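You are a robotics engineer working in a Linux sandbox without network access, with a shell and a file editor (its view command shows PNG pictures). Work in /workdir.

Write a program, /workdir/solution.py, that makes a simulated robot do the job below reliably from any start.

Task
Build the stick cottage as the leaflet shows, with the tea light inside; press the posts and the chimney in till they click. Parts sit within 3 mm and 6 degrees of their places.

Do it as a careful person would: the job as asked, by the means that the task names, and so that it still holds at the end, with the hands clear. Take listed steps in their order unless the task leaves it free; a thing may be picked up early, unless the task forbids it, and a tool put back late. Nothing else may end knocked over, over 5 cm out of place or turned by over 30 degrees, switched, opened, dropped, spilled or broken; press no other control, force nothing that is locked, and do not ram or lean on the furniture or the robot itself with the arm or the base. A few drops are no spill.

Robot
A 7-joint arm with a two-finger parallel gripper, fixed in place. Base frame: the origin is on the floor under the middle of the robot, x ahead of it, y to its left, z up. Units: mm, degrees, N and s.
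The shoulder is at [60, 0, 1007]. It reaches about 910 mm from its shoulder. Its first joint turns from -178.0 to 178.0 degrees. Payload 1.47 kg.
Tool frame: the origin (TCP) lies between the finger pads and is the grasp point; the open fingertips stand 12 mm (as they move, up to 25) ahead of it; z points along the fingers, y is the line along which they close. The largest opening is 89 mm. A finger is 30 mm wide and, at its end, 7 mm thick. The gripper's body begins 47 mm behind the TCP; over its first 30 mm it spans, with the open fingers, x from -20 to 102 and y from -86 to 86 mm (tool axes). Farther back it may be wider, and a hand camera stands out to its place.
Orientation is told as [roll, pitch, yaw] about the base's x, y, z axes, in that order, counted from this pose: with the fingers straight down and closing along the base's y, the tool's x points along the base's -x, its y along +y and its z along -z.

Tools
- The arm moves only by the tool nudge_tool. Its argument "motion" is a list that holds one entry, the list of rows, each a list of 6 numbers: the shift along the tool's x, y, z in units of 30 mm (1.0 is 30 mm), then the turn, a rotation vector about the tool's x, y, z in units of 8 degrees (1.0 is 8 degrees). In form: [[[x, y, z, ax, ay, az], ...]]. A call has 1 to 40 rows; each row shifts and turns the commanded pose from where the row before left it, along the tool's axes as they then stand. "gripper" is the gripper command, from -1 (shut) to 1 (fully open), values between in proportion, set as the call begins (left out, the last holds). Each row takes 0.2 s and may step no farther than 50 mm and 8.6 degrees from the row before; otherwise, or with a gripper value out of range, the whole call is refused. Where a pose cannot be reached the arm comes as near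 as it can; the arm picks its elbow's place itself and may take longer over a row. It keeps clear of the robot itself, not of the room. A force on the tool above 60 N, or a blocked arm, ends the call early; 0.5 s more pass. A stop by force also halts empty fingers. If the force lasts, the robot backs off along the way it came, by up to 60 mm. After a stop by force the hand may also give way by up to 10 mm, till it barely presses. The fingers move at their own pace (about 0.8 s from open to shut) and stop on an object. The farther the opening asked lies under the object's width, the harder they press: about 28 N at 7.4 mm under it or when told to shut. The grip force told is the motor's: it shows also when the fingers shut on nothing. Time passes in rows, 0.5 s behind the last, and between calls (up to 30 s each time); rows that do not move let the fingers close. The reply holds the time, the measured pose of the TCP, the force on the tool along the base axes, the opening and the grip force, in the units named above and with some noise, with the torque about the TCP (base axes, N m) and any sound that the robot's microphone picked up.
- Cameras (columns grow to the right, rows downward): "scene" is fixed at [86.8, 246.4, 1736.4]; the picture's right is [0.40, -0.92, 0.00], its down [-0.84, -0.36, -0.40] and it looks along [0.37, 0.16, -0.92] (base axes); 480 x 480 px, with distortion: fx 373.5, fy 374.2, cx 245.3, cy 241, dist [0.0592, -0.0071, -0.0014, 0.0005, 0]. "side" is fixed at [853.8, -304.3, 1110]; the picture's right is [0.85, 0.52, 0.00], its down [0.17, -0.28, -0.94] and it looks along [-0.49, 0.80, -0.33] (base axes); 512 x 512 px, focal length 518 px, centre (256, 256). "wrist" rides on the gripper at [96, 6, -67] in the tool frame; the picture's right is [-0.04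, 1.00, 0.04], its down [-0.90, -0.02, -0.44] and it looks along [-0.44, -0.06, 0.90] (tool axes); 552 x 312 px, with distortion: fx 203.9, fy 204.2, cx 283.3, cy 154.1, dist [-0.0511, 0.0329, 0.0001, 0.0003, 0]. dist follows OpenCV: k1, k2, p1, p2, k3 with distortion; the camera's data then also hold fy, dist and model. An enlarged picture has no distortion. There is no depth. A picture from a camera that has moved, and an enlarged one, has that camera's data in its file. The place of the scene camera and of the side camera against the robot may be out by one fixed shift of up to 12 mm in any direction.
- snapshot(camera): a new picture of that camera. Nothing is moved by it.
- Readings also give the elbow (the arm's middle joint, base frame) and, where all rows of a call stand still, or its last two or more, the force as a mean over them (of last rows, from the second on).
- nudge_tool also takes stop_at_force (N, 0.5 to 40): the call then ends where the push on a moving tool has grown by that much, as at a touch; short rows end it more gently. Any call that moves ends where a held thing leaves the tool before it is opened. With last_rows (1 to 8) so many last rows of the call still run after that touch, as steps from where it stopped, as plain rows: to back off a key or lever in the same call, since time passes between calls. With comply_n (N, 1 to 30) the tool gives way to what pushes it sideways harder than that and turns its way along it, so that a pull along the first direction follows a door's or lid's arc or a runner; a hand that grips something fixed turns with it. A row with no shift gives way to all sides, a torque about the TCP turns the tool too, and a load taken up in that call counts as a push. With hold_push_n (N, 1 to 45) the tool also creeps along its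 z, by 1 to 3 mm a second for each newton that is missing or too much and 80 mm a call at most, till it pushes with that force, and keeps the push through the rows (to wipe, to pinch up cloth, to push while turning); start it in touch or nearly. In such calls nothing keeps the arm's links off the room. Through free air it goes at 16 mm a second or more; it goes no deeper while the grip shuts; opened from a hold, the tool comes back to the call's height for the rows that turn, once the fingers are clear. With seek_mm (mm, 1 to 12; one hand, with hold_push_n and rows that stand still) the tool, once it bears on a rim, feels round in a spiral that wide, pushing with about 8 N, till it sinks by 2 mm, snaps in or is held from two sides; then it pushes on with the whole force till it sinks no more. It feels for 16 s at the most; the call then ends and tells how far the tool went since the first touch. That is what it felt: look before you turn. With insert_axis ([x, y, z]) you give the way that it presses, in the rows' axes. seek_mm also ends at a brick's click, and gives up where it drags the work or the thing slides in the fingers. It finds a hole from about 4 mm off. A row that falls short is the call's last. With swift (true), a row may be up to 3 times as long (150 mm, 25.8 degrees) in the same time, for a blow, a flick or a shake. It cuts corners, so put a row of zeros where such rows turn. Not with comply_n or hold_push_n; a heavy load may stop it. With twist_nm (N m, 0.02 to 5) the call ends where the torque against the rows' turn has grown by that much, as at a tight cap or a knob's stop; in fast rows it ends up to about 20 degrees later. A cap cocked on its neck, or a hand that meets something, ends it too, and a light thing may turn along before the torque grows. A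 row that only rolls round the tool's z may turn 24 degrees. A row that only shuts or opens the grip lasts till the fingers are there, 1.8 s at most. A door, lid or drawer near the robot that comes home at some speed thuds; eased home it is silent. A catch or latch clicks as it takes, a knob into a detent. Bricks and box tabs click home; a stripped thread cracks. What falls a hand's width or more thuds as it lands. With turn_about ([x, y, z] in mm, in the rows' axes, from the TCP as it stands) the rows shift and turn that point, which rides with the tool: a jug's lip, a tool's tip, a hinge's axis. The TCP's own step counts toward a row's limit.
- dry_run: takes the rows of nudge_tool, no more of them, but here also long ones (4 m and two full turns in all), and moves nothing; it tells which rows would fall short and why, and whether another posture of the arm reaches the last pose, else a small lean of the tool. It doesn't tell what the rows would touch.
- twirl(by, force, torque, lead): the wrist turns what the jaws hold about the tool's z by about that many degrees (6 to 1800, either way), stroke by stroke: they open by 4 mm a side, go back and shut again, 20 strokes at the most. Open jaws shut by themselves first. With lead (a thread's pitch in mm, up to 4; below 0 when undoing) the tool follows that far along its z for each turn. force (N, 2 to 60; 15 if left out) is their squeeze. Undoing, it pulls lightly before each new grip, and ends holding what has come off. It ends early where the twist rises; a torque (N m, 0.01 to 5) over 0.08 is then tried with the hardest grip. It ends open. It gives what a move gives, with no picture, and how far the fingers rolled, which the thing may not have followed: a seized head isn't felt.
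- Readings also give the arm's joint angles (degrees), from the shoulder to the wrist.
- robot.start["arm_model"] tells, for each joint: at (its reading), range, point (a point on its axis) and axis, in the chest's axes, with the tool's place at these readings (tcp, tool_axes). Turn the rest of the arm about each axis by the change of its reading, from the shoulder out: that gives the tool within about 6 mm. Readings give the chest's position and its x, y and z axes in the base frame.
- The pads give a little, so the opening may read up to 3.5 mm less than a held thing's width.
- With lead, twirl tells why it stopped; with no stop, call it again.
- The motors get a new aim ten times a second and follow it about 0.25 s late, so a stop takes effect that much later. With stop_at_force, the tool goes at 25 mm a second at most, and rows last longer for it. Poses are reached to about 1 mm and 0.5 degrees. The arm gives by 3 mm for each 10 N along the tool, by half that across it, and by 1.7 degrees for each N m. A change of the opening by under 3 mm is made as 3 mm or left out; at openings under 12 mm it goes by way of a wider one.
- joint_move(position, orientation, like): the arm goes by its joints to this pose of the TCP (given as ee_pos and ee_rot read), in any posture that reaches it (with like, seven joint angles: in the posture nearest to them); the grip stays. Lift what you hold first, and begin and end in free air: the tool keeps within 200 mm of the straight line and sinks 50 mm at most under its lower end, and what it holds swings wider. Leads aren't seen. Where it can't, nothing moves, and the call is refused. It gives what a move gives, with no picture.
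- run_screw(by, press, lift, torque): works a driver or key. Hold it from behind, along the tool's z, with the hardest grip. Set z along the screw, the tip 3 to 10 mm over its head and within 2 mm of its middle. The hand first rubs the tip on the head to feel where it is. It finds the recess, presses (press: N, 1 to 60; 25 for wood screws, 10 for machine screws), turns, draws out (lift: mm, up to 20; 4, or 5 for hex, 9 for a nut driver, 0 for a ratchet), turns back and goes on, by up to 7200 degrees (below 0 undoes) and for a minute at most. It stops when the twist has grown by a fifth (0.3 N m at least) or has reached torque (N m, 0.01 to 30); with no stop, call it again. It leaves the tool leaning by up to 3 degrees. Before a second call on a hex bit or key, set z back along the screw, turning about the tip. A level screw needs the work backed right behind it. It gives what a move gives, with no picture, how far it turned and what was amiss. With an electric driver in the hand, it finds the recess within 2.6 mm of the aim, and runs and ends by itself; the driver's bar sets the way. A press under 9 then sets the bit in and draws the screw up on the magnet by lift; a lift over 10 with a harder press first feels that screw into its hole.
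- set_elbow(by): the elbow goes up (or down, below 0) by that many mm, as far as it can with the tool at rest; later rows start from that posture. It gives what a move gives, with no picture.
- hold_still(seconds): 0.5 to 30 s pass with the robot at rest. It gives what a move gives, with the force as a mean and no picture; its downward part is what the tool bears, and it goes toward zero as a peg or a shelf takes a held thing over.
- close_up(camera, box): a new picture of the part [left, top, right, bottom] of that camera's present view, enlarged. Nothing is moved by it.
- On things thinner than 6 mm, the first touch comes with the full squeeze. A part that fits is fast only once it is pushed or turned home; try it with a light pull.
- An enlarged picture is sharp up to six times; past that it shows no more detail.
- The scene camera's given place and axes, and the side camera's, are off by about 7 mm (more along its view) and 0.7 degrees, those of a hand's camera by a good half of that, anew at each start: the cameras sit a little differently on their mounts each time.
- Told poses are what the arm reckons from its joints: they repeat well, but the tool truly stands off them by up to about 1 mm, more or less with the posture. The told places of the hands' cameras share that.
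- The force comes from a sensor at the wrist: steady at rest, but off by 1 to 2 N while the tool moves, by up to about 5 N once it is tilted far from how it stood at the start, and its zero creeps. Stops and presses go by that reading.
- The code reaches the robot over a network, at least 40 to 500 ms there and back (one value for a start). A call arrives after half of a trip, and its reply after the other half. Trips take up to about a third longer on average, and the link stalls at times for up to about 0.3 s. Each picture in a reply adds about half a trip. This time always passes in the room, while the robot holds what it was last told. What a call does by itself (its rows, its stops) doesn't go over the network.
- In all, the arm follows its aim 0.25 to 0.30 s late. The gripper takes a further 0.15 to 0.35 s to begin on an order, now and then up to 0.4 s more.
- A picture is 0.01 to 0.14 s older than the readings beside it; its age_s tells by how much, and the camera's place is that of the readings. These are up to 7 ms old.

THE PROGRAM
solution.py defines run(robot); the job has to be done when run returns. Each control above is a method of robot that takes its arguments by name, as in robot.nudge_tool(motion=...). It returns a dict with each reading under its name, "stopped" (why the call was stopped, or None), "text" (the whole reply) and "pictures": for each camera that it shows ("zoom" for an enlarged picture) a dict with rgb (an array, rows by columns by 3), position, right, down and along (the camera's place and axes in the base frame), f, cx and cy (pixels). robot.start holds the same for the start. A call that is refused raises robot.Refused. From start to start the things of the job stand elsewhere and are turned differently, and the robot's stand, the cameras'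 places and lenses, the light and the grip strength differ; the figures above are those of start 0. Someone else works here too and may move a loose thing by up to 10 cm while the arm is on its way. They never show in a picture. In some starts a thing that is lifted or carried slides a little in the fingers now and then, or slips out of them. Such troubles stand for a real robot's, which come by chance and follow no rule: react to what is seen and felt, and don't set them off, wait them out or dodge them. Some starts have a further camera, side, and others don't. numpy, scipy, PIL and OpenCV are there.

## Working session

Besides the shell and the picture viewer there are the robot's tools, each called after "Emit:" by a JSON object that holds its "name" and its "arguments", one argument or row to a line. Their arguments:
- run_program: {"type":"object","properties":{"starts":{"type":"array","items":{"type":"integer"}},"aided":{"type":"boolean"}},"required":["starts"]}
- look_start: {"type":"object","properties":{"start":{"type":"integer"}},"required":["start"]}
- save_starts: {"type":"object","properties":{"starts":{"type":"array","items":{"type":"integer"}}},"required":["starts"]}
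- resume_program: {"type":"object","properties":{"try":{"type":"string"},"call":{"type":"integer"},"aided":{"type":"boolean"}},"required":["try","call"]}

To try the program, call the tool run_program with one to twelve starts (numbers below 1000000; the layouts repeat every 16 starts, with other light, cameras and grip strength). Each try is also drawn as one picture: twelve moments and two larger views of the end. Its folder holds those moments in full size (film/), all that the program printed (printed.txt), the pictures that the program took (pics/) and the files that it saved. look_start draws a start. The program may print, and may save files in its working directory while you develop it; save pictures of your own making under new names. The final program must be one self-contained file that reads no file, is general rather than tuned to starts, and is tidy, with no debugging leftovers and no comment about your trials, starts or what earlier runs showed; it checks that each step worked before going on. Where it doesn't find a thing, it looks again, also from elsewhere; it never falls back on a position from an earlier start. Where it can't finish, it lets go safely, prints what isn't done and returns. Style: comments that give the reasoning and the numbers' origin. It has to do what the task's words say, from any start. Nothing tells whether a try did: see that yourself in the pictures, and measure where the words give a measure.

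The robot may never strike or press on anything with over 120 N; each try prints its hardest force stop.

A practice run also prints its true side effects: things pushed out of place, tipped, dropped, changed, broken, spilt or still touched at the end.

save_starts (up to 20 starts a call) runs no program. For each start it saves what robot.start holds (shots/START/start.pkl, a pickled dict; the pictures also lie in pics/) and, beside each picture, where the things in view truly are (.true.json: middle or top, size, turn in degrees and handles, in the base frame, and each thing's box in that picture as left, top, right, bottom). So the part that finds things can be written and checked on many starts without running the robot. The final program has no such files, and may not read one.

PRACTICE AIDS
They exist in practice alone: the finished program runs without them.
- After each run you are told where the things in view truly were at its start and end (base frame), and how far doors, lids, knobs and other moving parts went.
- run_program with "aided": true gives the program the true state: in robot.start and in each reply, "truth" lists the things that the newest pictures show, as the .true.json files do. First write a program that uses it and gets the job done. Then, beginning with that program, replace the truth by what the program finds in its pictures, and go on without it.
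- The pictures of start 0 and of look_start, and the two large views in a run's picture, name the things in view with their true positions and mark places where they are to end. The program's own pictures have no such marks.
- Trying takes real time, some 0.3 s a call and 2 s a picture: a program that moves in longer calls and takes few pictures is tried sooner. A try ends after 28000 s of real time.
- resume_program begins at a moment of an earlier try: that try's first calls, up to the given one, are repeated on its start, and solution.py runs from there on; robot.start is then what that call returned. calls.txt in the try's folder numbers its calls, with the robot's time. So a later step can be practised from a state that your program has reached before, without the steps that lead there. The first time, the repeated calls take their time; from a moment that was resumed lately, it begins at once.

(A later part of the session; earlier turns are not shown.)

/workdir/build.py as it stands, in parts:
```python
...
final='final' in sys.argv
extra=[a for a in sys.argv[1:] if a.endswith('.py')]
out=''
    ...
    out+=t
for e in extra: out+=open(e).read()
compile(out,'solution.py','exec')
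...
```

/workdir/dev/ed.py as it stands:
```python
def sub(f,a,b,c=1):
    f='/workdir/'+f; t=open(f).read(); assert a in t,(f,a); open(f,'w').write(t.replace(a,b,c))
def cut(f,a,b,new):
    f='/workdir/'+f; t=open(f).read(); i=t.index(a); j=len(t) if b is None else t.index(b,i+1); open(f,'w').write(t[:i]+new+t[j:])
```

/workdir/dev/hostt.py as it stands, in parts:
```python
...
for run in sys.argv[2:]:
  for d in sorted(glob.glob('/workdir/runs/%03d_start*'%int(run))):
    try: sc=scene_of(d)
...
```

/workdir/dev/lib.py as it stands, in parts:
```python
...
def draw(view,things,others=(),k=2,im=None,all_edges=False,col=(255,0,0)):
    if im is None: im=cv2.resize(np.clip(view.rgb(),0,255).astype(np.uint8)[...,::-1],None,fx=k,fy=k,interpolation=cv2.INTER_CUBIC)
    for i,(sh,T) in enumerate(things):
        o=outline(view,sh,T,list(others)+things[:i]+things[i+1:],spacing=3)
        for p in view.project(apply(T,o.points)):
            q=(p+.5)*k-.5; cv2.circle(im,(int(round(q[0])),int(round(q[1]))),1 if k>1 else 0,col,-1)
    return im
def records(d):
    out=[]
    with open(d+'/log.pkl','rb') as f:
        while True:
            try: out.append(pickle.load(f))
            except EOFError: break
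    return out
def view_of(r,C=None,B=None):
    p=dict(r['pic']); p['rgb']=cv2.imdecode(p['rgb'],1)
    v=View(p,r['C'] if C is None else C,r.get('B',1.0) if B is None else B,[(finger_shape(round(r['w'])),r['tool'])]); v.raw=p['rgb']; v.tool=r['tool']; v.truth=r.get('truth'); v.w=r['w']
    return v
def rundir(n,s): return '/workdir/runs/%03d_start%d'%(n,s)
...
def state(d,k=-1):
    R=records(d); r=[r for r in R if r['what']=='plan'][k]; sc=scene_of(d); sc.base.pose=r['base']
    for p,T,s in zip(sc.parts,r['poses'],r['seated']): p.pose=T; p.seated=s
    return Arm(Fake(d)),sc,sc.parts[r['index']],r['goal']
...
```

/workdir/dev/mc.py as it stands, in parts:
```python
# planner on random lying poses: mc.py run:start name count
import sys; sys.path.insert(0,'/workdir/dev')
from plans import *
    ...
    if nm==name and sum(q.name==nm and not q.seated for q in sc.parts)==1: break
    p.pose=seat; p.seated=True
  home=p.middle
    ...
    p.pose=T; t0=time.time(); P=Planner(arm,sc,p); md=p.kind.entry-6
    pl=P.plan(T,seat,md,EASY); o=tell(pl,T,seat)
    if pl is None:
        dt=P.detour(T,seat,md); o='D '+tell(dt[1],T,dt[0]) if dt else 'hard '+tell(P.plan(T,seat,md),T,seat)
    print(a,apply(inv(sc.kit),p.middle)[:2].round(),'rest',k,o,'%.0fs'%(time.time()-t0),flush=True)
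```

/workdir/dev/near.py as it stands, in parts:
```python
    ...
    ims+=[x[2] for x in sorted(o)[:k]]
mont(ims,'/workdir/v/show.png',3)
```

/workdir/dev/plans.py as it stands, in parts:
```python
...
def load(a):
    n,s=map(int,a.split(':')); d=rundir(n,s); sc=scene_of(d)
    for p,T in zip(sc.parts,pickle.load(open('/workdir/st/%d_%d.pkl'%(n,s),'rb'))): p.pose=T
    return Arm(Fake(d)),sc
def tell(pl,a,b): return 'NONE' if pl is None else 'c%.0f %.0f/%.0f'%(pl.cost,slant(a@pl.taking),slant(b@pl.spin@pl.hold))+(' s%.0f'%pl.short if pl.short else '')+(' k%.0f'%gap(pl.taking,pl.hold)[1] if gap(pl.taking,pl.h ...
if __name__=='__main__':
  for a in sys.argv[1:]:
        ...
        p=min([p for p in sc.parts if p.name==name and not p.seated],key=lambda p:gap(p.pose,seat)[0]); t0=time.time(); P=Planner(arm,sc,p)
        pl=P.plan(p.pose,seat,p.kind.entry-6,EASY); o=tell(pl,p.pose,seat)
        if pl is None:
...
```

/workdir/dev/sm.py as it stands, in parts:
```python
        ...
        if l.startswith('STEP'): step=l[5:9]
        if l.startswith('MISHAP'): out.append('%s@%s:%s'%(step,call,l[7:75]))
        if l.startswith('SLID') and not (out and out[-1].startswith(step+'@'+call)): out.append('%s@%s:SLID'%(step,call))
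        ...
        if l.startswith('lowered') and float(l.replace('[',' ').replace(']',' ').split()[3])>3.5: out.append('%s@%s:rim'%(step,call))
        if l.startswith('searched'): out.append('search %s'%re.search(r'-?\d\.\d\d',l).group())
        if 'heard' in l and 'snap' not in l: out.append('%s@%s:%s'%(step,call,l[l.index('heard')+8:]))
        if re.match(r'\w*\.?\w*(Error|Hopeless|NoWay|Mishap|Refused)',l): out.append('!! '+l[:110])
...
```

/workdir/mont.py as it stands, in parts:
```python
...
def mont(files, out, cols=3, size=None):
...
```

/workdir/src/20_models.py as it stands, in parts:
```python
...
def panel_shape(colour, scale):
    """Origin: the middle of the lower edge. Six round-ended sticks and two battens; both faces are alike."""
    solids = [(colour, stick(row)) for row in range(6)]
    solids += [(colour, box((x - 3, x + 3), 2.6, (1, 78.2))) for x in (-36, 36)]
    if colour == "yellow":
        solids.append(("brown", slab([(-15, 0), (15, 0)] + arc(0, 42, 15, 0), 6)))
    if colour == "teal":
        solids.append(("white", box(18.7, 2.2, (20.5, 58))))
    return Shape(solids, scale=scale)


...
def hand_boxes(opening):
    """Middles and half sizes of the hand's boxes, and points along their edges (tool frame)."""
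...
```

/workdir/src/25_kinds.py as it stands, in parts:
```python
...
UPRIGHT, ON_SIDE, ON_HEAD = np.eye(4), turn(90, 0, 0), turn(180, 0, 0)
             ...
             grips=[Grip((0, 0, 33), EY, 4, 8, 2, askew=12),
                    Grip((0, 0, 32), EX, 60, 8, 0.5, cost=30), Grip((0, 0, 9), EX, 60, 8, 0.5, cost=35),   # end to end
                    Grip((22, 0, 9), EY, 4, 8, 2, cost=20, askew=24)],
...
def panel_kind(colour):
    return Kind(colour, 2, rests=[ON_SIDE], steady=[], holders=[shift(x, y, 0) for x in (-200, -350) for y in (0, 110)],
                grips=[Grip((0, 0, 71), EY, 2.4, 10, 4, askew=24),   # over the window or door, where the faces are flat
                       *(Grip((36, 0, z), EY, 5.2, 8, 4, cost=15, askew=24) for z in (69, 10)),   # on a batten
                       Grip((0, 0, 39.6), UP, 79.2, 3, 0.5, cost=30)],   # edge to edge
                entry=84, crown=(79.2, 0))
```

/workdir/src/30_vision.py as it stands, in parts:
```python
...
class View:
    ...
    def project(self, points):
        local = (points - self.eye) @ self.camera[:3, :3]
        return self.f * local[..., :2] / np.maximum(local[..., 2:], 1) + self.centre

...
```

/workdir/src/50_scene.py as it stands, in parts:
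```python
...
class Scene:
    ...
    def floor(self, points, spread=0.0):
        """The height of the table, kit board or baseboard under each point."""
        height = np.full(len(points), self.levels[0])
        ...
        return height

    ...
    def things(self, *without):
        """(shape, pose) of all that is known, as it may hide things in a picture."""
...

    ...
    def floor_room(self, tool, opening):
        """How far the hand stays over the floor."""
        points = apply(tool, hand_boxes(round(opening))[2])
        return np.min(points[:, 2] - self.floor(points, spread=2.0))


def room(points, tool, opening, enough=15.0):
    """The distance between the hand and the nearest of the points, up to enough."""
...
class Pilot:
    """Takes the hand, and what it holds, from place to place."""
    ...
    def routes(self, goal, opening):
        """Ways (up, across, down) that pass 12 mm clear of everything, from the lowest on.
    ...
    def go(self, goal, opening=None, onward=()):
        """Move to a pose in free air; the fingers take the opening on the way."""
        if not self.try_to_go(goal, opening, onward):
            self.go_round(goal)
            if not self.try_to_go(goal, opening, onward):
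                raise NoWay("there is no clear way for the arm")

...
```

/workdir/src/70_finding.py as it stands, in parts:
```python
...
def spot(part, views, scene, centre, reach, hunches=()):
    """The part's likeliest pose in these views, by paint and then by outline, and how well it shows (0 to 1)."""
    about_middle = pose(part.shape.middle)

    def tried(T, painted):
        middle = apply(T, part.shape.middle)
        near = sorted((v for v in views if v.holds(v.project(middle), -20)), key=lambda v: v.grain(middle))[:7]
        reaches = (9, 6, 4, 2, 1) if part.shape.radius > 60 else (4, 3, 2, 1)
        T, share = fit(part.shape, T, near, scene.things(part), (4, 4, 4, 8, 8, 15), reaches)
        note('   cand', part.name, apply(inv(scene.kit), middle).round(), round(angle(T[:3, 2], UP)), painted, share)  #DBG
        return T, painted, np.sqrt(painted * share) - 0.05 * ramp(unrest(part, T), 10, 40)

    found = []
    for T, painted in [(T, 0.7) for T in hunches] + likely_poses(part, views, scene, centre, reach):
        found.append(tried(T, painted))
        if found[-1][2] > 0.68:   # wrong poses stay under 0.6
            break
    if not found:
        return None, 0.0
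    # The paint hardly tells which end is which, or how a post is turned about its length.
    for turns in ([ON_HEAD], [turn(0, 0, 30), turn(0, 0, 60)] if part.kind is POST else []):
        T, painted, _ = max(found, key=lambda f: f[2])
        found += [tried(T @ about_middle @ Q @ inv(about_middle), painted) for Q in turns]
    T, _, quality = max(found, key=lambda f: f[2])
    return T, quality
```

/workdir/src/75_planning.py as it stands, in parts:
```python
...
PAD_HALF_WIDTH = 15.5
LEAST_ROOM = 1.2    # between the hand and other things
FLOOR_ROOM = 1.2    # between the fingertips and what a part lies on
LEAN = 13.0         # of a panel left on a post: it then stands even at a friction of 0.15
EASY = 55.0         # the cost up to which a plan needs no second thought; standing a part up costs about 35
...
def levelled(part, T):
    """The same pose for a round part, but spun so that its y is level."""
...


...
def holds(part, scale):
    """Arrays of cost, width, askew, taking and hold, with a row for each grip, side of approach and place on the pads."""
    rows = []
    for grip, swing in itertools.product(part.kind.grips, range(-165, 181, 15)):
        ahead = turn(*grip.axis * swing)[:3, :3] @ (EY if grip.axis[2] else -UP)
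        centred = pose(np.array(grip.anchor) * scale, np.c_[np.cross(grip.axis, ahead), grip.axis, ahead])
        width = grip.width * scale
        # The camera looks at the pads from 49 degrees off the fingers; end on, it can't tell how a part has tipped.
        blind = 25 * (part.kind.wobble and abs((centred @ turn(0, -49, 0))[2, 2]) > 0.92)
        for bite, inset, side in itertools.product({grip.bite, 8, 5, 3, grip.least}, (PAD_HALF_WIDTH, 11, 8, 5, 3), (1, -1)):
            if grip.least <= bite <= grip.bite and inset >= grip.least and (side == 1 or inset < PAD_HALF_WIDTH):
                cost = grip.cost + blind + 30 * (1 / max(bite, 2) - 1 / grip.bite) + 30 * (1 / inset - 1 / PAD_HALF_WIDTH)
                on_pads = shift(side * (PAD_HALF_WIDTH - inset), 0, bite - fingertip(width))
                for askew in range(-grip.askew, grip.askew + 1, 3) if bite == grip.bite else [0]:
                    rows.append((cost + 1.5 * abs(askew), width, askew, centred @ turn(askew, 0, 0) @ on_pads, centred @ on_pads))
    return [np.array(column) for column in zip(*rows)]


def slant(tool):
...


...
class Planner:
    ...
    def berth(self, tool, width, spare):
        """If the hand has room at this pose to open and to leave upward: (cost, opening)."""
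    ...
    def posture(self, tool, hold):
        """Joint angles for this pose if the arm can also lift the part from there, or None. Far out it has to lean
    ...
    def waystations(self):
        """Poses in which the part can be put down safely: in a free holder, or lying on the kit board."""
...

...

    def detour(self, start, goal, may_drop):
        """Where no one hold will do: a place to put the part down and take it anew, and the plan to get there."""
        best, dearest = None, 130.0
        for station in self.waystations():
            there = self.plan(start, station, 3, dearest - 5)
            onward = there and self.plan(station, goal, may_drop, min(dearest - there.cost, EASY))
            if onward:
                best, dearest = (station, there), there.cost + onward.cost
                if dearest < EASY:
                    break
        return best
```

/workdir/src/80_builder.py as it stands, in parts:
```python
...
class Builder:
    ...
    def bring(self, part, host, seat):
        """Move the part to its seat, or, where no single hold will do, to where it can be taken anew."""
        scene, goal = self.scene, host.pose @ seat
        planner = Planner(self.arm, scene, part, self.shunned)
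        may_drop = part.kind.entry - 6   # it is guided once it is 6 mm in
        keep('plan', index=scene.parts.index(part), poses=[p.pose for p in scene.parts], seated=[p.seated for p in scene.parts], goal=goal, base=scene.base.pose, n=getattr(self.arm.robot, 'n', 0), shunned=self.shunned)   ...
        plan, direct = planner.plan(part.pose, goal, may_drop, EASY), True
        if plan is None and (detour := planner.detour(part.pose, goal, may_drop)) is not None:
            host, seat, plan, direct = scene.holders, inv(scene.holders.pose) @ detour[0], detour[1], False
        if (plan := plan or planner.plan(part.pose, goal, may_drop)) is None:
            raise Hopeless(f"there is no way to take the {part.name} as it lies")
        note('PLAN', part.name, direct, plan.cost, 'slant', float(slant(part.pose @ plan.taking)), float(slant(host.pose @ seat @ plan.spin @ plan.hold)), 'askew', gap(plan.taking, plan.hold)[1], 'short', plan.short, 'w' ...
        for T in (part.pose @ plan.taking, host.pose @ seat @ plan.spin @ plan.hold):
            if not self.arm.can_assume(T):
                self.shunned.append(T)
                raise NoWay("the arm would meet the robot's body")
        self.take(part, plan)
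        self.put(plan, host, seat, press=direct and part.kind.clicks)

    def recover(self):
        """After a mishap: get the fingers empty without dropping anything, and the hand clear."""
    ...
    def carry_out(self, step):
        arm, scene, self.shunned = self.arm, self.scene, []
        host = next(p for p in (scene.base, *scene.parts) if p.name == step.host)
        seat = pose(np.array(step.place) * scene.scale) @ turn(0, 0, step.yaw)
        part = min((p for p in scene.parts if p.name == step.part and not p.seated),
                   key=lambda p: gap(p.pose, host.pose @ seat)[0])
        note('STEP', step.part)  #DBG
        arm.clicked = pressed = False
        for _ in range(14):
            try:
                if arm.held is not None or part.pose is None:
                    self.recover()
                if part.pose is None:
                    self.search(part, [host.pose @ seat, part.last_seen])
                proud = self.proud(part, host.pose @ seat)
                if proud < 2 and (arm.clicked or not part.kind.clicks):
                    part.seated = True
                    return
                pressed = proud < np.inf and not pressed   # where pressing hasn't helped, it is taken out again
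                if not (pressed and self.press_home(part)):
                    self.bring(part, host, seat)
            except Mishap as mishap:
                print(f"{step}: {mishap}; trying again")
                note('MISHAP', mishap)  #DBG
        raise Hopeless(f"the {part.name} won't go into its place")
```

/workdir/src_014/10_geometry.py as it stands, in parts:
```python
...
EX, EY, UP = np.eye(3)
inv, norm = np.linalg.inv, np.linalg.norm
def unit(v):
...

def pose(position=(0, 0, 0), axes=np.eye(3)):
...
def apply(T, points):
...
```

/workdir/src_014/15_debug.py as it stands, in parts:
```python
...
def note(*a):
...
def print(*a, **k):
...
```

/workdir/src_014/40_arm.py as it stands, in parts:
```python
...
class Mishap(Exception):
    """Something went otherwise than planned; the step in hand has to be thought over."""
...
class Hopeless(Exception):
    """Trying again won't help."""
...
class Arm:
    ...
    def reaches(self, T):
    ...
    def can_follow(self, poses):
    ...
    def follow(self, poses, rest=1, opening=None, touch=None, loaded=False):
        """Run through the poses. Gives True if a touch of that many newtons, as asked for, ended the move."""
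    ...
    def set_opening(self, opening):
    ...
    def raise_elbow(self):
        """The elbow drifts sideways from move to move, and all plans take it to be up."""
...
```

```bash
cd /workdir && export OMP_NUM_THREADS=1 OPENBLAS_NUM_THREADS=1 && python3 - <<'E'
import sys; sys.path.insert(0,'/workdir/dev')
from ed import *
f='src/75_planning.py'
cut(f,'        for bite, inset, side in','                on_pads =','''        for bite, inset, side in itertools.product({grip.bite, *DEPTHS}, (PAD_HALF_WIDTH, 11, *DEPTHS), (1, -1)):
            if grip.least <= bite <= grip.bite and inset >= grip.least and (side == 1 or inset < PAD_HALF_WIDTH):
                cost = grip.cost + blind + 40 * (1 / (bite + 1) - 1 / (grip.bite + 1) + 1 / (inset + 1) - 1 / (PAD_HALF_WIDTH + 1))
''')
sub(f,'FLOOR_ROOM = 1.2    # between the fingertips and what a part lies on','FLOOR_ROOM = 0.4    # under the fingertips; should they touch, the arm gives\nDEPTHS = (8, 5, 3, 2, 1.4, 1)   # how far within a pad\'s edge a part may be held where there is no room for more')
sub('src/50_scene.py','''        """How far the hand stays over the floor."""
        points = apply(tool, hand_boxes(round(opening))[2])
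        return np.min(points[:, 2] - self.floor(points, spread=2.0))''','''        """How far the hand stays over the floor, even if it leans by a degree more than it should."""
        local = hand_boxes(round(opening))[2]
        points = apply(tool, local)
        return np.min(points[:, 2] - self.floor(points, spread=2.0) + np.radians(np.minimum(local[:, 2], 0)))''')
f='src/25_kinds.py'
sub(f,'60, 8, 0.5,','60, 8, 1,',2); sub(f,'79.2, 3, 0.5,','79.2, 5, 1,')
f='src/75_planning.py'
cut(f,'    def detour',None,'''    def detour(self, start, goal, may_drop, direct_cost=np.inf):
        """Where no one hold will do well: a place to put the part down and take it anew, and the plan to get there."""
        best, dearest = None, 1.3 * direct_cost
        for station in self.waystations():
            there = self.plan(start, station, 3, dearest - 5)
            onward = there and self.plan(station, goal, may_drop, min(dearest - there.cost, direct_cost - 15))
            if onward:
                best, dearest = (station, there), there.cost + onward.cost
                if dearest < EASY:
                    break
        return best


''')
cut('src/80_builder.py','        plan, direct = planner','            raise Hopeless(f"there is no way','''        plan, direct = planner.plan(part.pose, goal, may_drop), True
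        cost = plan.cost if plan else np.inf
        if cost > EASY and (detour := planner.detour(part.pose, goal, may_drop, cost)) is not None:
            host, seat, plan, direct = scene.holders, inv(scene.holders.pose) @ detour[0], detour[1], False
        if plan is None:
''')
sub('dev/mc.py','''    pl=P.plan(T,seat,md,EASY); o=tell(pl,T,seat)
    if pl is None:
        dt=P.detour(T,seat,md); o='D '+tell(dt[1],T,dt[0]) if dt else 'hard '+tell(P.plan(T,seat,md),T,seat)
''','''    o=full(P,T,seat)
''')
sub('dev/plans.py',"if __name__","""def full(P,T,seat):
    md=P.part.kind.entry-6; pl=P.plan(T,seat,md); o=tell(pl,T,seat); c=pl.cost if pl else np.inf
    if c>EASY and (dt:=P.detour(T,seat,md,c)): o+=' D '+tell(dt[1],T,dt[0])+' > '+tell(P.plan(dt[0],seat,md),dt[0],seat)
    if o=='NONE': o+=' '+why(P,T)
    return o
def why(P,T):
    costs,widths,askews,takings,holdings=holds(P.part,P.scene.scale); picks=(levelled(P.part,T)@P.spins)@takings[:,None]
    a=(slant(picks)<80)&(np.abs(picks[...,2,1])<.68); b=a&P.arm.reaches(picks); idx=np.argwhere(b); idx=idx[::len(idx)//3000+1]
    c=[(i,j) for i,j in idx if P.berth(picks[i,j],widths[i],9)]; d=[(i,j) for i,j in c if room(P.part.shape.skin,holdings[i],widths[i]+8,2)>=1]
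    e=[(i,j) for i,j in d[::len(d)//60+1] if P.posture(picks[i,j],holdings[i]) is not None]
    return 'ang %d reach %d berth %d self %d post %d %s'%(a.sum(),b.sum(),len(c),len(d),len(e),sorted({(int(widths[i]),int(slant(picks[i,j])//15*15)) for i,j in e}))
if __name__""")
cut('dev/plans.py',"        pl=P.plan(p.pose,seat,p.kind","        p.pose=seat; p.seated","""        o=full(P,p.pose,seat)
        if o[0]=='N' or int(o.split()[0][1:])>15: out.append('%s %s'%(name[:2],o)+(' %.0fs'%(time.time()-t0) if time.time()-t0>2 else ''))
""")
E
cat > /tmp/a.py <<'E'
import sys; sys.path.insert(0,'/workdir/dev')
from plans import *
for s in (100,107):
    arm,sc,part,goal=state(rundir(15,s)); Pl=Planner(arm,sc,part); print(full(Pl,part.pose,goal), len(list(Pl.waystations())), part.pose[2,:3])
    for T in Pl.waystations(): print('  ',apply(inv(sc.base.pose)@T,part.shape.middle).round(),tell(Pl.plan(T,goal,78),T,goal))
E
python3 /tmp/a.py > /tmp/d1 2>&1 & timeout 400 python3 dev/mc.py 15:101 'window panel' 4; wait; cat /tmp/d1
```

```text
15:101 [-198.   73.] rest 0 NONE D c84 45/32 END > c40 46/45 6s
15:101 [-163.   -2.] rest 0 NONE D c78 30/47 END > c98 20/75 s24 4s
15:101 [-194.   81.] rest 0 NONE D c76 30/47 END > c55 46/45 8s
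15:101 [-281.   76.] rest 0 NONE D c131 0/77 END > c39 46/45 4s
c82 45/45 s24 k3 18 [-0.01 -0.    1.  ]
   [-56.  67.  52.] c101 59/30 s48 k9
   [-56.  67.  52.] c69 58/30 k21
   [-73.  84.  52.] c66 45/45 k6
   [-73.  84.  52.] NONE
   [ 56. -45.  52.] c41 61/30
   [ 56. -45.  52.] c51 46/45
   [ 73. -29.  52.] c159 18/75 s48 k24
   [ 73. -29.  52.] c62 50/45 k9
   [ 39. -29.  52.] c49 47/45 k3
   [ 39. -29.  52.] c163 18/75 s48 k24
   [73. 84. 51.] NONE
   [73. 84. 51.] c117 46/45 s48
   [-56. -45.  52.] c51 46/45
   [-56. -45.  52.] c42 60/30 k3
   [-40. -29.  52.] c100 20/75 s24
   [-40. -29.  52.] c45 46/45
   [-73. -29.  52.] c61 58/30 k18
   [-73. -29.  52.] c98 20/75 s24
NONE ang 8470 reach 2021 berth 759 self 569 post 57 [(4, 15), (4, 30), (4, 45), (4, 60), (4, 75)] 18 [-0.26 -0.06 -0.96]
   [-57. -47.  52.] c51 46/45
   [-57. -47.  52.] c39 61/30
   [-40. -30.  52.] c99 20/75 s24
   [-40. -30.  52.] c45 46/45
   [-74. -30.  52.] c61 58/30 k18
   [-74. -30.  52.] c96 20/75 s24
   [-56.  66.  52.] c99 59/30 s48 k9
   [-56.  66.  52.] c65 58/30 k18
   [-73.  83.  52.] c65 45/45 k6
   [-73.  83.  52.] NONE
   [ 57. -47.  52.] c38 61/30
   [ 57. -47.  52.] c48 46/45
   [ 74. -30.  52.] c135 20/75 s48
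   [ 74. -30.  52.] c62 50/45 k9
   [ 40. -30.  52.] c49 47/45 k3
   [ 40. -30.  52.] c134 20/75 s48
   [74. 83. 53.] NONE
   [74. 83. 53.] c98 46/45 s48
```

```bash
cd /workdir && export OMP_NUM_THREADS=1 OPENBLAS_NUM_THREADS=1 && python3 - <<'E'
import sys; sys.path.insert(0,'/workdir/dev')
from ed import *
sub('src/20_models.py','(20.5, 58)','(20.9, 58.3)')
cut('src/70_finding.py','    T, _, quality = max(found',None,'''    T, _, quality = max(found, key=lambda f: f[2])
    if part.kind.colour in ("pink", "teal"):   # alike either way up; one that toppled has its foot toward where it fell
        fell = np.zeros(3) if part.last_seen is None else (apply(T, part.shape.middle) - part.last_seen[:3, 3]) * (1, 1, 0)
        if T[:3, 2] @ (UP + 0.3 * unit(fell)) < 0:
            T = T @ about_middle @ ON_HEAD @ inv(about_middle)
    return T, quality


''')
sub('build.py',"extra=[a for a in sys.argv[1:] if a.endswith('.py')]","extra=[a for a in sys.argv[1:] if a.endswith('.py') and a[0]!='+']")
sub('build.py',"for e in extra: out","for e in extra+[a[1:] for a in sys.argv[1:] if a[0]=='+']: out")
sub('dev/sm.py',"""        if l.startswith('MISHAP'): out""","""        if l.startswith('MISHAP') and ('left the tool' in l or 'DROPPED' in l): out.append('%s@%s:%s'%(step,call,'DROP' if 'DROPPED' in l else 'SLIP'))
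        elif l.startswith('MISHAP'): out""")
sub('dev/sm.py',"if 'heard' in l and 'snap' not in l:","if 'heard' in l and 'snap' not in l and 'thud' not in l:")
sub('dev/sm.py',"'search %s'%","'s%s'%")
sub('dev/sm.py',"[:900]","[:1500]")
E
cat > dev/drop.py <<'E'

_WHICH = {'plain wall': 1, 'window panel': 1, 'door panel': 1, 'roof': 1, 'chimney': 1, 'tea light': 1, 'fence': 1, 'post': 0}
_try, _carry = Pilot.try_to_go, Builder.carry_out
def _try_to_go(self, goal, opening=None, onward=()):
    arm = self.arm
    if arm.held is not None and _WHICH[arm.held.name] > 0:
        arm.raise_elbow()
        for way in self.routes(goal, arm.opening):
            if arm.can_follow(way + list(onward)):
                _WHICH[arm.held.name] -= 1
                k = int(np.random.default_rng(int(abs(goal[0, 3]) * 100)).integers(1, max(2, len(way) - 2)))
                arm.follow(way[:k], rest=0)
                with suppress(Mishap): arm.follow(way[k:k + 4] or way[-1:], opening=arm.opening + 10)
                with suppress(Mishap): arm.set_opening(0)
                raise Mishap('DROPPED')
    return _try(self, goal, opening, onward)
def _carry_out(self, step):
    try: _carry(self, step)
    except Hopeless as e:
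        note('Hopeless', e)
        if step.part == 'post': raise
        self.recover()
        self.dev_part.seated = True
Pilot.try_to_go, Builder.carry_out = _try_to_go, _carry_out
E
python3 - <<'E'
import sys; sys.path.insert(0,'/workdir/dev')
from ed import *
sub('src/80_builder.py',"        note('STEP', step.part)  #DBG","        note('STEP', step.part); self.dev_part = part  #DBG")
E
python3 build.py +dev/drop.py; python3 dev/plans.py 15:98 15:101 15:104 15:109
```

```text
1951 lines
15:98 ch NONE D c63 30/65 > c34 55/30 9s|fe c30 30/30 3s|fe c30 30/30 3s
15:101 wi c23 30/30|ch c48 42/45|fe c33 30/30 3s|fe c35 45/45 3s
15:104 ch c55 9/75|fe c30 30/30 3s|fe c31 30/30 3s
15:109 ch c39 41/45|fe c35 45/45 4s|fe c37 30/30 s6 3s
```

Emit:
{"name": "run_program", "arguments": {
  "starts": [98,99,101,102,104,109],
  "aided": true
}}

```text
start 98: the program ran to its end; ended at 1382 s after 1125 calls; force stops 0; side effects: none; picture: runs/016_start98/film.png
truly, at the start (base frame, mm): plain wall panel middle [170.0, 608.0, 780.0], turned -36.0 degrees; window panel middle [56.0, 692.0, 780.0], turned -36.0 degrees; window panel middle [109.0, 525.0, 780.0], turned -36.0 degrees; door panel middle [-5.0, 608.0, 780.0], turned -36.0 degrees; battery tea light middle [313.0, 158.0, 752.0], turned -173.0 degrees; stick roof middle [600.0, 316.0, 776.0], turned 169.0 degrees; picket fence middle [480.0, 122.0, 765.0], turned 131.0 degrees; picket fence middle [535.0, 191.0, 765.0], turned 160.0 degrees; grooved post middle [75.0, 415.0, 794.0], turned -36.0 degrees; grooved post middle [7.0, 455.0, 792.0], turned 140.0 degrees; grooved post middle [-19.0, 484.0, 794.0], turned 144.0 degrees; grooved post middle [-67.0, 518.0, 794.0], turned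 -36.0 degrees; chimney middle [407.0, 92.0, 750.0], turned -121.0 degrees
truly, at the end (base frame, mm): plain wall panel middle [321.0, 497.0, 795.0], turned -36.0 degrees; window panel middle [242.0, 484.0, 808.0], turned -126.0 degrees; window panel middle [255.0, 447.0, 777.0], turned -89.0 degrees; door panel middle [155.0, 540.0, 755.0], turned -29.0 degrees; battery tea light middle [289.0, 450.0, 769.0], turned -3.0 degrees; stick roof middle [311.0, 444.0, 872.0], turned 146.0 degrees; picket fence middle [480.0, 122.0, 765.0], turned 131.0 degrees; picket fence middle [535.0, 191.0, 765.0], turned 160.0 degrees; grooved post middle [276.0, 529.0, 797.0], turned -36.0 degrees; grooved post middle [367.0, 462.0, 797.0], turned 144.0 degrees; grooved post middle [209.0, 438.0, 797.0], turned 144.0 degrees; grooved post middle [300.0, 371.0, 797.0], turned -126.0 degrees; chimney middle [407.0, 92.0, 750.0], turned -121.0 degrees

start 99: the program ran to its end; ended at 1043 s after 779 calls; force stops 0; side effects: none; picture: runs/016_start99/film.png
truly, at the start (base frame, mm): plain wall panel middle [677.0, 13.0, 772.0], turned -103.0 degrees; window panel middle [708.0, 153.0, 772.0], turned -103.0 degrees; window panel middle [575.0, 36.0, 772.0], turned -103.0 degrees; door panel middle [590.0, 184.0, 772.0], turned 69.0 degrees; battery tea light middle [335.0, -408.0, 752.0], turned 8.0 degrees; stick roof middle [591.0, -469.0, 768.0], turned -98.0 degrees; picket fence middle [386.0, -477.0, 757.0], turned 80.0 degrees; picket fence middle [453.0, -486.0, 757.0], turned 76.0 degrees; grooved post middle [458.0, 0.0, 784.0], turned 62.0 degrees; grooved post middle [473.0, 81.0, 786.0], turned -103.0 degrees; grooved post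 middle [486.0, 139.0, 786.0], turned -103.0 degrees; grooved post middle [499.0, 196.0, 786.0], turned -12.0 degrees; chimney middle [329.0, -482.0, 742.0], turned 180.0 degrees; garden baseboard middle [551.0, -154.0, 742.0], turned -103.0 degrees; cottage kit board middle [533.0, -149.0, 740.0], turned -103.0 degrees
truly, at the end (base frame, mm): plain wall panel middle [634.0, -172.0, 787.0], turned -103.0 degrees; window panel middle [591.0, -104.0, 787.0], turned 167.0 degrees; window panel middle [619.0, -6.0, 737.0], turned -104.0 degrees; door panel middle [562.0, -137.0, 768.0], turned -7.0 degrees; battery tea light middle [579.0, -161.0, 760.0], turned 14.0 degrees; stick roof middle [579.0, -160.0, 864.0], turned -103.0 degrees; picket fence middle [455.0, -183.0, 760.0], turned 78.0 degrees; picket fence middle [477.0, -87.0, 760.0], turned 77.0 degrees; grooved post middle [646.0, -117.0, 789.0], turned 78.0 degrees; grooved post middle [621.0, -228.0, 789.0], turned -103.0 degrees; grooved post middle [535.0, -91.0, 789.0], turned -103.0 degrees; grooved post middle [510.0, -203.0, 789.0], turned -13.0 degrees; chimney middle [579.0, -160.0, 905.0], turned 75.0 degrees; cottage kit board middle [533.0, -150.0, 740.0], turned -103.0 degrees; garden baseboard middle [552.0, -154.0, 742.0], turned -103.0 degrees
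The cottage is built.

start 101: the program ran to its end; ended at 1005 s after 807 calls; force stops 0; side effects: none; picture: runs/016_start101/film.png
truly, at the start (base frame, mm): plain wall panel middle [537.0, 536.0, 773.0], turned -57.0 degrees; window panel middle [459.0, 657.0, 773.0], turned -57.0 degrees; window panel middle [448.0, 478.0, 773.0], turned -57.0 degrees; door panel middle [370.0, 600.0, 773.0], turned -57.0 degrees; battery tea light middle [586.0, 159.0, 753.0], turned 66.0 degrees; stick roof middle [704.0, 158.0, 769.0], turned -179.0 degrees; picket fence middle [672.0, -7.0, 758.0], turned 123.0 degrees; picket fence middle [764.0, 35.0, 758.0], turned 124.0 degrees; grooved post middle [376.0, 386.0, 787.0], turned -57.0 degrees; grooved post middle [344.0, 436.0, 787.0], turned 123.0 degrees; grooved post middle [311.0, 486.0, 787.0], turned -57.0 degrees; grooved post middle [267.0, 514.0, 785.0], turned 113.0 degrees; chimney middle [844.0, -31.0, 735.0], turned -99.0 degrees; cottage kit board middle [553.0, 316.0, 740.0], turned -57.0 degrees; garden baseboard middle [569.0, 327.0, 743.0], turned -57.0 degrees
truly, at the end (base frame, mm): plain wall panel middle [641.0, 373.0, 788.0], turned 123.0 degrees; window panel middle [561.0, 390.0, 788.0], turned -147.0 degrees; window panel middle [548.0, 521.0, 749.0], turned 12.0 degrees; door panel middle [544.0, 310.0, 788.0], turned -57.0 degrees; battery tea light middle [592.0, 340.0, 761.0], turned -154.0 degrees; stick roof middle [592.0, 340.0, 866.0], turned 123.0 degrees; picket fence middle [468.0, 321.0, 761.0], turned 123.0 degrees; picket fence middle [522.0, 236.0, 761.0], turned -57.0 degrees; grooved post middle [609.0, 421.0, 790.0], turned -57.0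 degrees; grooved post middle [672.0, 324.0, 790.0], turned 123.0 degrees; grooved post middle [512.0, 359.0, 790.0], turned -58.0 degrees; grooved post middle [575.0, 262.0, 790.0], turned 33.0 degrees; chimney middle [592.0, 340.0, 908.0], turned -65.0 degrees; cottage kit board middle [553.0, 316.0, 740.0], turned -57.0 degrees; garden baseboard middle [570.0, 327.0, 743.0], turned -57.0 degrees
The cottage is built.

start 102: the program ran to its end; ended at 1311 s after 838 calls; force stops 0; side effects: none; picture: runs/016_start102/film.png
truly, at the start (base frame, mm): plain wall panel middle [345.0, 664.0, 767.0], turned -40.0 degrees; window panel middle [236.0, 756.0, 767.0], turned -40.0 degrees; window panel middle [277.0, 584.0, 767.0], turned -40.0 degrees; door panel middle [168.0, 676.0, 767.0], turned -40.0 degrees; battery tea light middle [528.0, 150.0, 743.0], turned -121.0 degrees; stick roof middle [623.0, 349.0, 763.0], turned 64.0 degrees; picket fence middle [607.0, 171.0, 752.0], turned 147.0 degrees; picket fence middle [694.0, 242.0, 752.0], turned 140.0 degrees; grooved post middle [213.0, 457.0, 779.0], turned 123.0 degrees; grooved post middle [190.0, 514.0, 781.0], turned -40.0 degrees; grooved post middle [138.0, 531.0, 779.0], turned 147.0 degrees; grooved post middle [109.0, 570.0, 779.0], turned 144.0 degrees; chimney middle [705.0, 157.0, 737.0], turned 61.0 degrees; cottage kit board middle [423.0, 460.0, 735.0], turned -40.0 degrees; garden baseboard middle [435.0, 474.0, 737.0], turned -40.0 degrees
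truly, at the end (base frame, mm): plain wall panel middle [490.0, 539.0, 782.0], turned 139.0 degrees; window panel middle [409.0, 533.0, 782.0], turned -131.0 degrees; window panel middle [496.0, 458.0, 782.0], turned -131.0 degrees; door panel middle [326.0, 585.0, 743.0], turned -43.0 degrees; battery tea light middle [452.0, 495.0, 756.0], turned -104.0 degrees; stick roof middle [453.0, 495.0, 859.0], turned 139.0 degrees; picket fence middle [339.0, 441.0, 755.0], turned 139.0 degrees; picket fence middle [415.0, 376.0, 755.0], turned -41.0 degrees; grooved post middle [446.0, 576.0, 784.0], turned 50.0 degrees; grooved post middle [533.0, 501.0, 784.0], turned -41.0 degrees; grooved post middle [372.0, 489.0, 784.0], turned 139.0 degrees; grooved post middle [458.0, 414.0, 784.0], turned 139.0 degrees; chimney middle [453.0, 495.0, 901.0], turned -54.0 degrees; cottage kit board middle [423.0, 460.0, 735.0], turned -40.0 degrees; garden baseboard middle [435.0, 475.0, 737.0], turned -41.0 degrees
The cottage is built.

start 104: the program ran to its end; ended at 1026 s after 869 calls; force stops 0; side effects: none; picture: runs/016_start104/film.png
truly, at the start (base frame, mm): plain wall panel middle [433.0, 545.0, 781.0], turned -55.0 degrees; window panel middle [352.0, 661.0, 781.0], turned -55.0 degrees; window panel middle [348.0, 485.0, 781.0], turned -55.0 degrees; door panel middle [247.0, 584.0, 781.0], turned -11.0 degrees; battery tea light middle [615.0, -55.0, 761.0], turned -34.0 degrees; stick roof middle [618.0, 184.0, 778.0], turned -48.0 degrees; picket fence middle [586.0, -3.0, 766.0], turned 125.0 degrees; picket fence middle [655.0, 36.0, 766.0], turned 119.0 degrees; grooved post middle [281.0, 391.0, 795.0], turned -55.0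 degrees; grooved post middle [247.0, 439.0, 795.0], turned -55.0 degrees; grooved post middle [213.0, 487.0, 795.0], turned 125.0 degrees; grooved post middle [180.0, 535.0, 795.0], turned 125.0 degrees; chimney middle [678.0, 98.0, 752.0], turned -140.0 degrees; cottage kit board middle [457.0, 330.0, 749.0], turned -55.0 degrees; garden baseboard middle [472.0, 340.0, 751.0], turned -55.0 degrees
truly, at the end (base frame, mm): plain wall panel middle [518.0, 500.0, 753.0], turned -16.0 degrees; window panel middle [461.0, 403.0, 796.0], turned 35.0 degrees; window panel middle [527.0, 310.0, 797.0], turned 35.0 degrees; door panel middle [447.0, 324.0, 796.0], turned -55.0 degrees; battery tea light middle [494.0, 356.0, 770.0], turned -35.0 degrees; stick roof middle [595.0, 403.0, 822.0], turned -9.0 degrees; picket fence middle [586.0, -2.0, 766.0], turned 125.0 degrees; picket fence middle [655.0, 36.0, 766.0], turned 119.0 degrees; grooved post middle [508.0, 436.0, 798.0], turned -145.0 degrees; grooved post middle [573.0, 343.0, 798.0], turned -55.0 degrees; grooved post middle [415.0, 370.0, 798.0], turned 125.0 degrees; grooved post middle [480.0, 277.0, 798.0], turned 126.0 degrees; chimney middle [678.0, 98.0, 752.0], turned -140.0 degrees

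start 109: the program ran to its end; ended at 1312 s after 966 calls; force stops 0; side effects: sc light on the floor; picture: runs/016_start109/film.png
truly, at the start (base frame, mm): plain wall panel middle [450.0, 407.0, 776.0], turned -57.0 degrees; window panel middle [369.0, 531.0, 776.0], turned -57.0 degrees; window panel middle [359.0, 347.0, 776.0], turned -57.0 degrees; door panel middle [277.0, 488.0, 776.0], turned 8.0 degrees; battery tea light middle [465.0, -75.0, 755.0], turned -97.0 degrees; stick roof middle [631.0, 47.0, 772.0], turned -52.0 degrees; picket fence middle [591.0, -169.0, 760.0], turned 123.0 degrees; picket fence middle [653.0, -110.0, 760.0], turned 116.0 degrees; grooved post middle [288.0, 229.0, 788.0], turned -68.0 degrees; grooved post middle [270.0, 286.0, 788.0], turned 107.0 degrees; grooved post middle [218.0, 354.0, 790.0], turned -57.0 degrees; grooved post middle [185.0, 406.0, 790.0], turned -57.0 degrees; chimney middle [486.0, -124.0, 745.0], turned -127.0 degrees; garden baseboard middle [484.0, 193.0, 744.0], turned -57.0 degrees; cottage kit board middle [468.0, 182.0, 742.0], turned -57.0 degrees; leaflet middle [725.0, 374.0, 866.0], turned -49.0 degrees
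truly, at the end (base frame, mm): plain wall panel middle [579.0, 329.0, 737.0], turned -50.0 degrees; window panel middle [476.0, 258.0, 791.0], turned -147.0 degrees; window panel middle [497.0, 401.0, 747.0], turned 41.0 degrees; door panel middle [458.0, 176.0, 791.0], turned 124.0 degrees; battery tea light middle [235.0, -2280.0, 15.0], turned -132.0 degrees; stick roof middle [507.0, 209.0, 871.0], turned -57.0 degrees; picket fence middle [437.0, 101.0, 764.0], turned 123.0 degrees; picket fence middle [380.0, 187.0, 764.0], turned 123.0 degrees; grooved post middle [525.0, 291.0, 793.0], turned -57.0 degrees; grooved post middle [590.0, 191.0, 793.0], turned 34.0 degrees; grooved post middle [426.0, 225.0, 793.0], turned -57.0 degrees; grooved post middle [491.0, 126.0, 793.0], turned -57.0 degrees; chimney middle [507.0, 209.0, 914.0], turned 153.0 degrees; cottage kit board middle [468.0, 182.0, 742.0], turned -57.0 degrees; garden baseboard middle [485.0, 193.0, 744.0], turned -57.0 degrees; leaflet middle [725.0, 374.0, 866.0], turned -49.0 degrees
The cottage is built.
```

```bash
cd /workdir && export OMP_NUM_THREADS=1 OPENBLAS_NUM_THREADS=1 && python3 dev/sm.py 16 | sed 's/the hand met something on its way to the [a-z ]*/MET/g; s/!! Hopeless there is no way to take the [a-z ]*/NOPLAN/g; s/the fingers didn.t close on the [a-z ]*/EMPTY/g; s/the [a-z ]* isn.t where it was/GONE/g; s/there is no clear way for the arm/NOWAY/g'; for s in 98 104; do tail -5 runs/016_start$s/log.txt | cut -c1-150; done
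```

```text
98(L2) t1382 snaps 4 FAIL n13 worst 410.2 imney tilt 180| tea @279:DROP; s0.69; plai@346:DROP; s0.79; plai:detour; plai@401:GONE; s0.81; plai:detour; wind@495:DROP; s0.75; NOPLAN; wind@547:rim; wind@579:rim; wind@611:rim; wind@646:rim; wind@682:rim; wind@717:rim; wind@752:rim; !! Hopeless the window panel won't go into its place; door@779:DROP; s0.76; NOPLAN; roof@821:DROP; s0.29; s0.24; s0.26; s0.23; s0.37; s0.37; s0.20; s0.44; s0.44; s0.44; s0.00; !! Hopeless the roof is nowhere to be seen; !! ValueError: matmul: Input operand 0 does not have enough dimensions (has 0, gufunc core with signature (n?,k),
99(L3) t1043 snaps 5 BUILT creep 0.8 n13 worst 113.9 panel tilt 118| tea @246:DROP; s0.84; plai@310:DROP; s0.65; wind@373:DROP; s0.92; NOPLAN; door@436:DROP; s0.27; s0.27; s0.35; s0.63; door@542:GONE; s0.67; NOPLAN; roof@585:DROP; s0.76; chim:detour; chim@650:DROP; s0.91; fenc@722:DROP; s0.75
101(L5) t1005 snaps 5 BUILT creep 0.7 n13 worst 137.3 panel tilt 109| tea @240:DROP; s0.74; tea :detour; tea @290:GONE; s0.78; tea :detour; plai@379:DROP; s0.87; wind@443:DROP; s0.87; NOPLAN; door@510:DROP; s0.80; roof@571:DROP; s0.80; chim@631:DROP; s0.90; chim:detour; fenc@725:DROP; s0.80; fenc@794:rim
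102(L6) t1310 snaps 5 BUILT creep 0.3 n13 worst 165.2 panel tilt 109| tea :detour; tea @235:GONE; s0.81; tea @278:DROP; s0.83; plai@340:DROP; s0.76; plai@375:MET; s0.82; plai:detour; wind@466:DROP; s0.84; door@551:DROP; s0.71; NOPLAN; roof@591:DROP; s0.82; chim:detour; chim@653:DROP; s0.92; fenc@722:DROP; s0.77; fenc@773:rim; fenc@784:rim; fenc@793:rim
104(L8) t1026 snaps 4 FAIL n13 worst 355.3 imney tilt 180| post@137:SLID; post@146:rim; post@159:GONE; s0.85; tea @313:DROP; s0.79; plai@377:DROP; s0.75; NOPLAN; wind@417:DROP; s0.69; door@501:DROP; s0.76; door:detour; roof@590:DROP; s0.24; s0.30; s0.28; s0.24; s0.29; s0.33; s0.41; s0.27; s0.28; s0.26; s0.26; !! Hopeless the roof is nowhere to be seen; !! ValueError: matmul: Input operand 0 does not have enough dimensions (has 0, gufunc core with signature (n?,k),
109(L13) t1310 snaps 5 BUILT creep 0.8 n13 worst 2612.4 light tilt 91| tea @235:DROP; s0.26; s0.18; s0.27; s0.28; s0.20; s0.19; s0.19; s0.18; s0.22; s0.21; s0.19; !! Hopeless the tea light is nowhere to be seen; plai@534:DROP; s0.75; NOPLAN; wind@576:DROP; s0.64; NOPLAN; door@641:DROP; s0.66; door@680:SLID; roof@704:DROP; s0.78; roof@738:GONE; s0.77; chim@802:DROP; s0.74; fenc@871:DROP; s0.66; fenc:detour
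  File "solution.py", line 1858, in <lambda>
    key=lambda p: gap(p.pose, host.pose @ seat)[0])
                              ~~~~~~~~~~^~~~~~
ValueError: matmul: Input operand 0 does not have enough dimensions (has 0, gufunc core with signature (n?,k),(k,m?)->(n?,m?) requires 1)

  File "solution.py", line 1858, in <lambda>
    key=lambda p: gap(p.pose, host.pose @ seat)[0])
                              ~~~~~~~~~~^~~~~~
ValueError: matmul: Input operand 0 does not have enough dimensions (has 0, gufunc core with signature (n?,k),(k,m?)->(n?,m?) requires 1)
```

```bash
cd /workdir && export OMP_NUM_THREADS=1 OPENBLAS_NUM_THREADS=1 && cat > dev/cases.py <<'E'
# collect the states without a plan from runs -> st/cases.pkl, and draw them
import sys; sys.path.insert(0,'/workdir/dev')
from plans import *
ims=[]; C=pickle.load(open('/workdir/st/cases.pkl','rb')) if os.path.exists('/workdir/st/cases.pkl') else {}
for d in sorted(glob.glob('/workdir/runs/%03d_start*'%int(sys.argv[1]))):
    if not os.path.exists(d+'/log.txt'): continue
    L=[l for l in open(d+'/log.txt') if l.startswith(('PLAN','SHOVE')) or (l.startswith(('Hopeless','MISHAP','solution.Hopeless')) and 'no way to take' in l)]
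    R=records(d); P=[r for r in R if r['what']=='pic']; PL=[r for r in R if r['what']=='plan']
    for k,l in enumerate(L):
        if l.startswith('PLAN'): continue
        arm,sc,part,goal=state(d,k); key='%s:%s:%d'%(sys.argv[1],d.split('start')[1],k); C[key]=(d,k); o=[]
        for p in P[PL[k]['at']-16:PL[k]['at']]:
            v=view_of(p); px=v.project(part.corners); o.append((-v.holds(px).mean(),p['n'],v))
        v=min(o)[2]; im=draw(v,[(part.shape,part.pose)],sc.things(part),k=1); cv2.putText(im,key,(5,20),0,.7,(0,0,255),2); ims.append(im)
        print(key,part.name,apply(inv(sc.kit),part.middle).round(),part.pose[2,:3],why(Planner(arm,sc,part),part.pose),flush=True)
pickle.dump(C,open('/workdir/st/cases.pkl','wb'))
mont(ims,'/workdir/v/show.png',3)
E
python3 dev/cases.py 16
```

```text
16:101:11 window panel [-175.  107.   13.] [-0.    0.94  0.33] ang 1650 reach 700 berth 0 self 0 post 0 []
16:102:15 door panel [-154.   33.   14.] [-0.    0.94 -0.33] ang 1650 reach 750 berth 0 self 0 post 0 []
16:104:8 plain wall [-104.  146.    9.] [-0.2  -0.96 -0.22] ang 1650 reach 824 berth 0 self 0 post 0 []
16:109:6 plain wall [-62. 173.   1.] [-0.    0.98 -0.22] ang 1650 reach 1350 berth 0 self 0 post 0 []
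16:109:8 window panel [-167.  144.   11.] [-0.35 -0.94  0.  ] ang 1500 reach 1050 berth 416 self 416 post 0 []
16:98:12 window panel [-27.  23.  30.] [-0.    0.93  0.38] ang 1650 reach 1500 berth 0 self 0 post 0 []
16:98:21 door panel [-160.   39.   12.] [ 0.    0.96 -0.29] ang 1650 reach 1500 berth 0 self 0 post 0 []
16:99:9 window panel [-159.   53.    2.] [ 0.    1.   -0.01] ang 1650 reach 1650 berth 0 self 0 post 0 []
16:99:13 door panel [-19.  26.  33.] [-0.    0.88 -0.47] ang 2154 reach 1740 berth 12 self 12 post 12 [(4, 30)]
```

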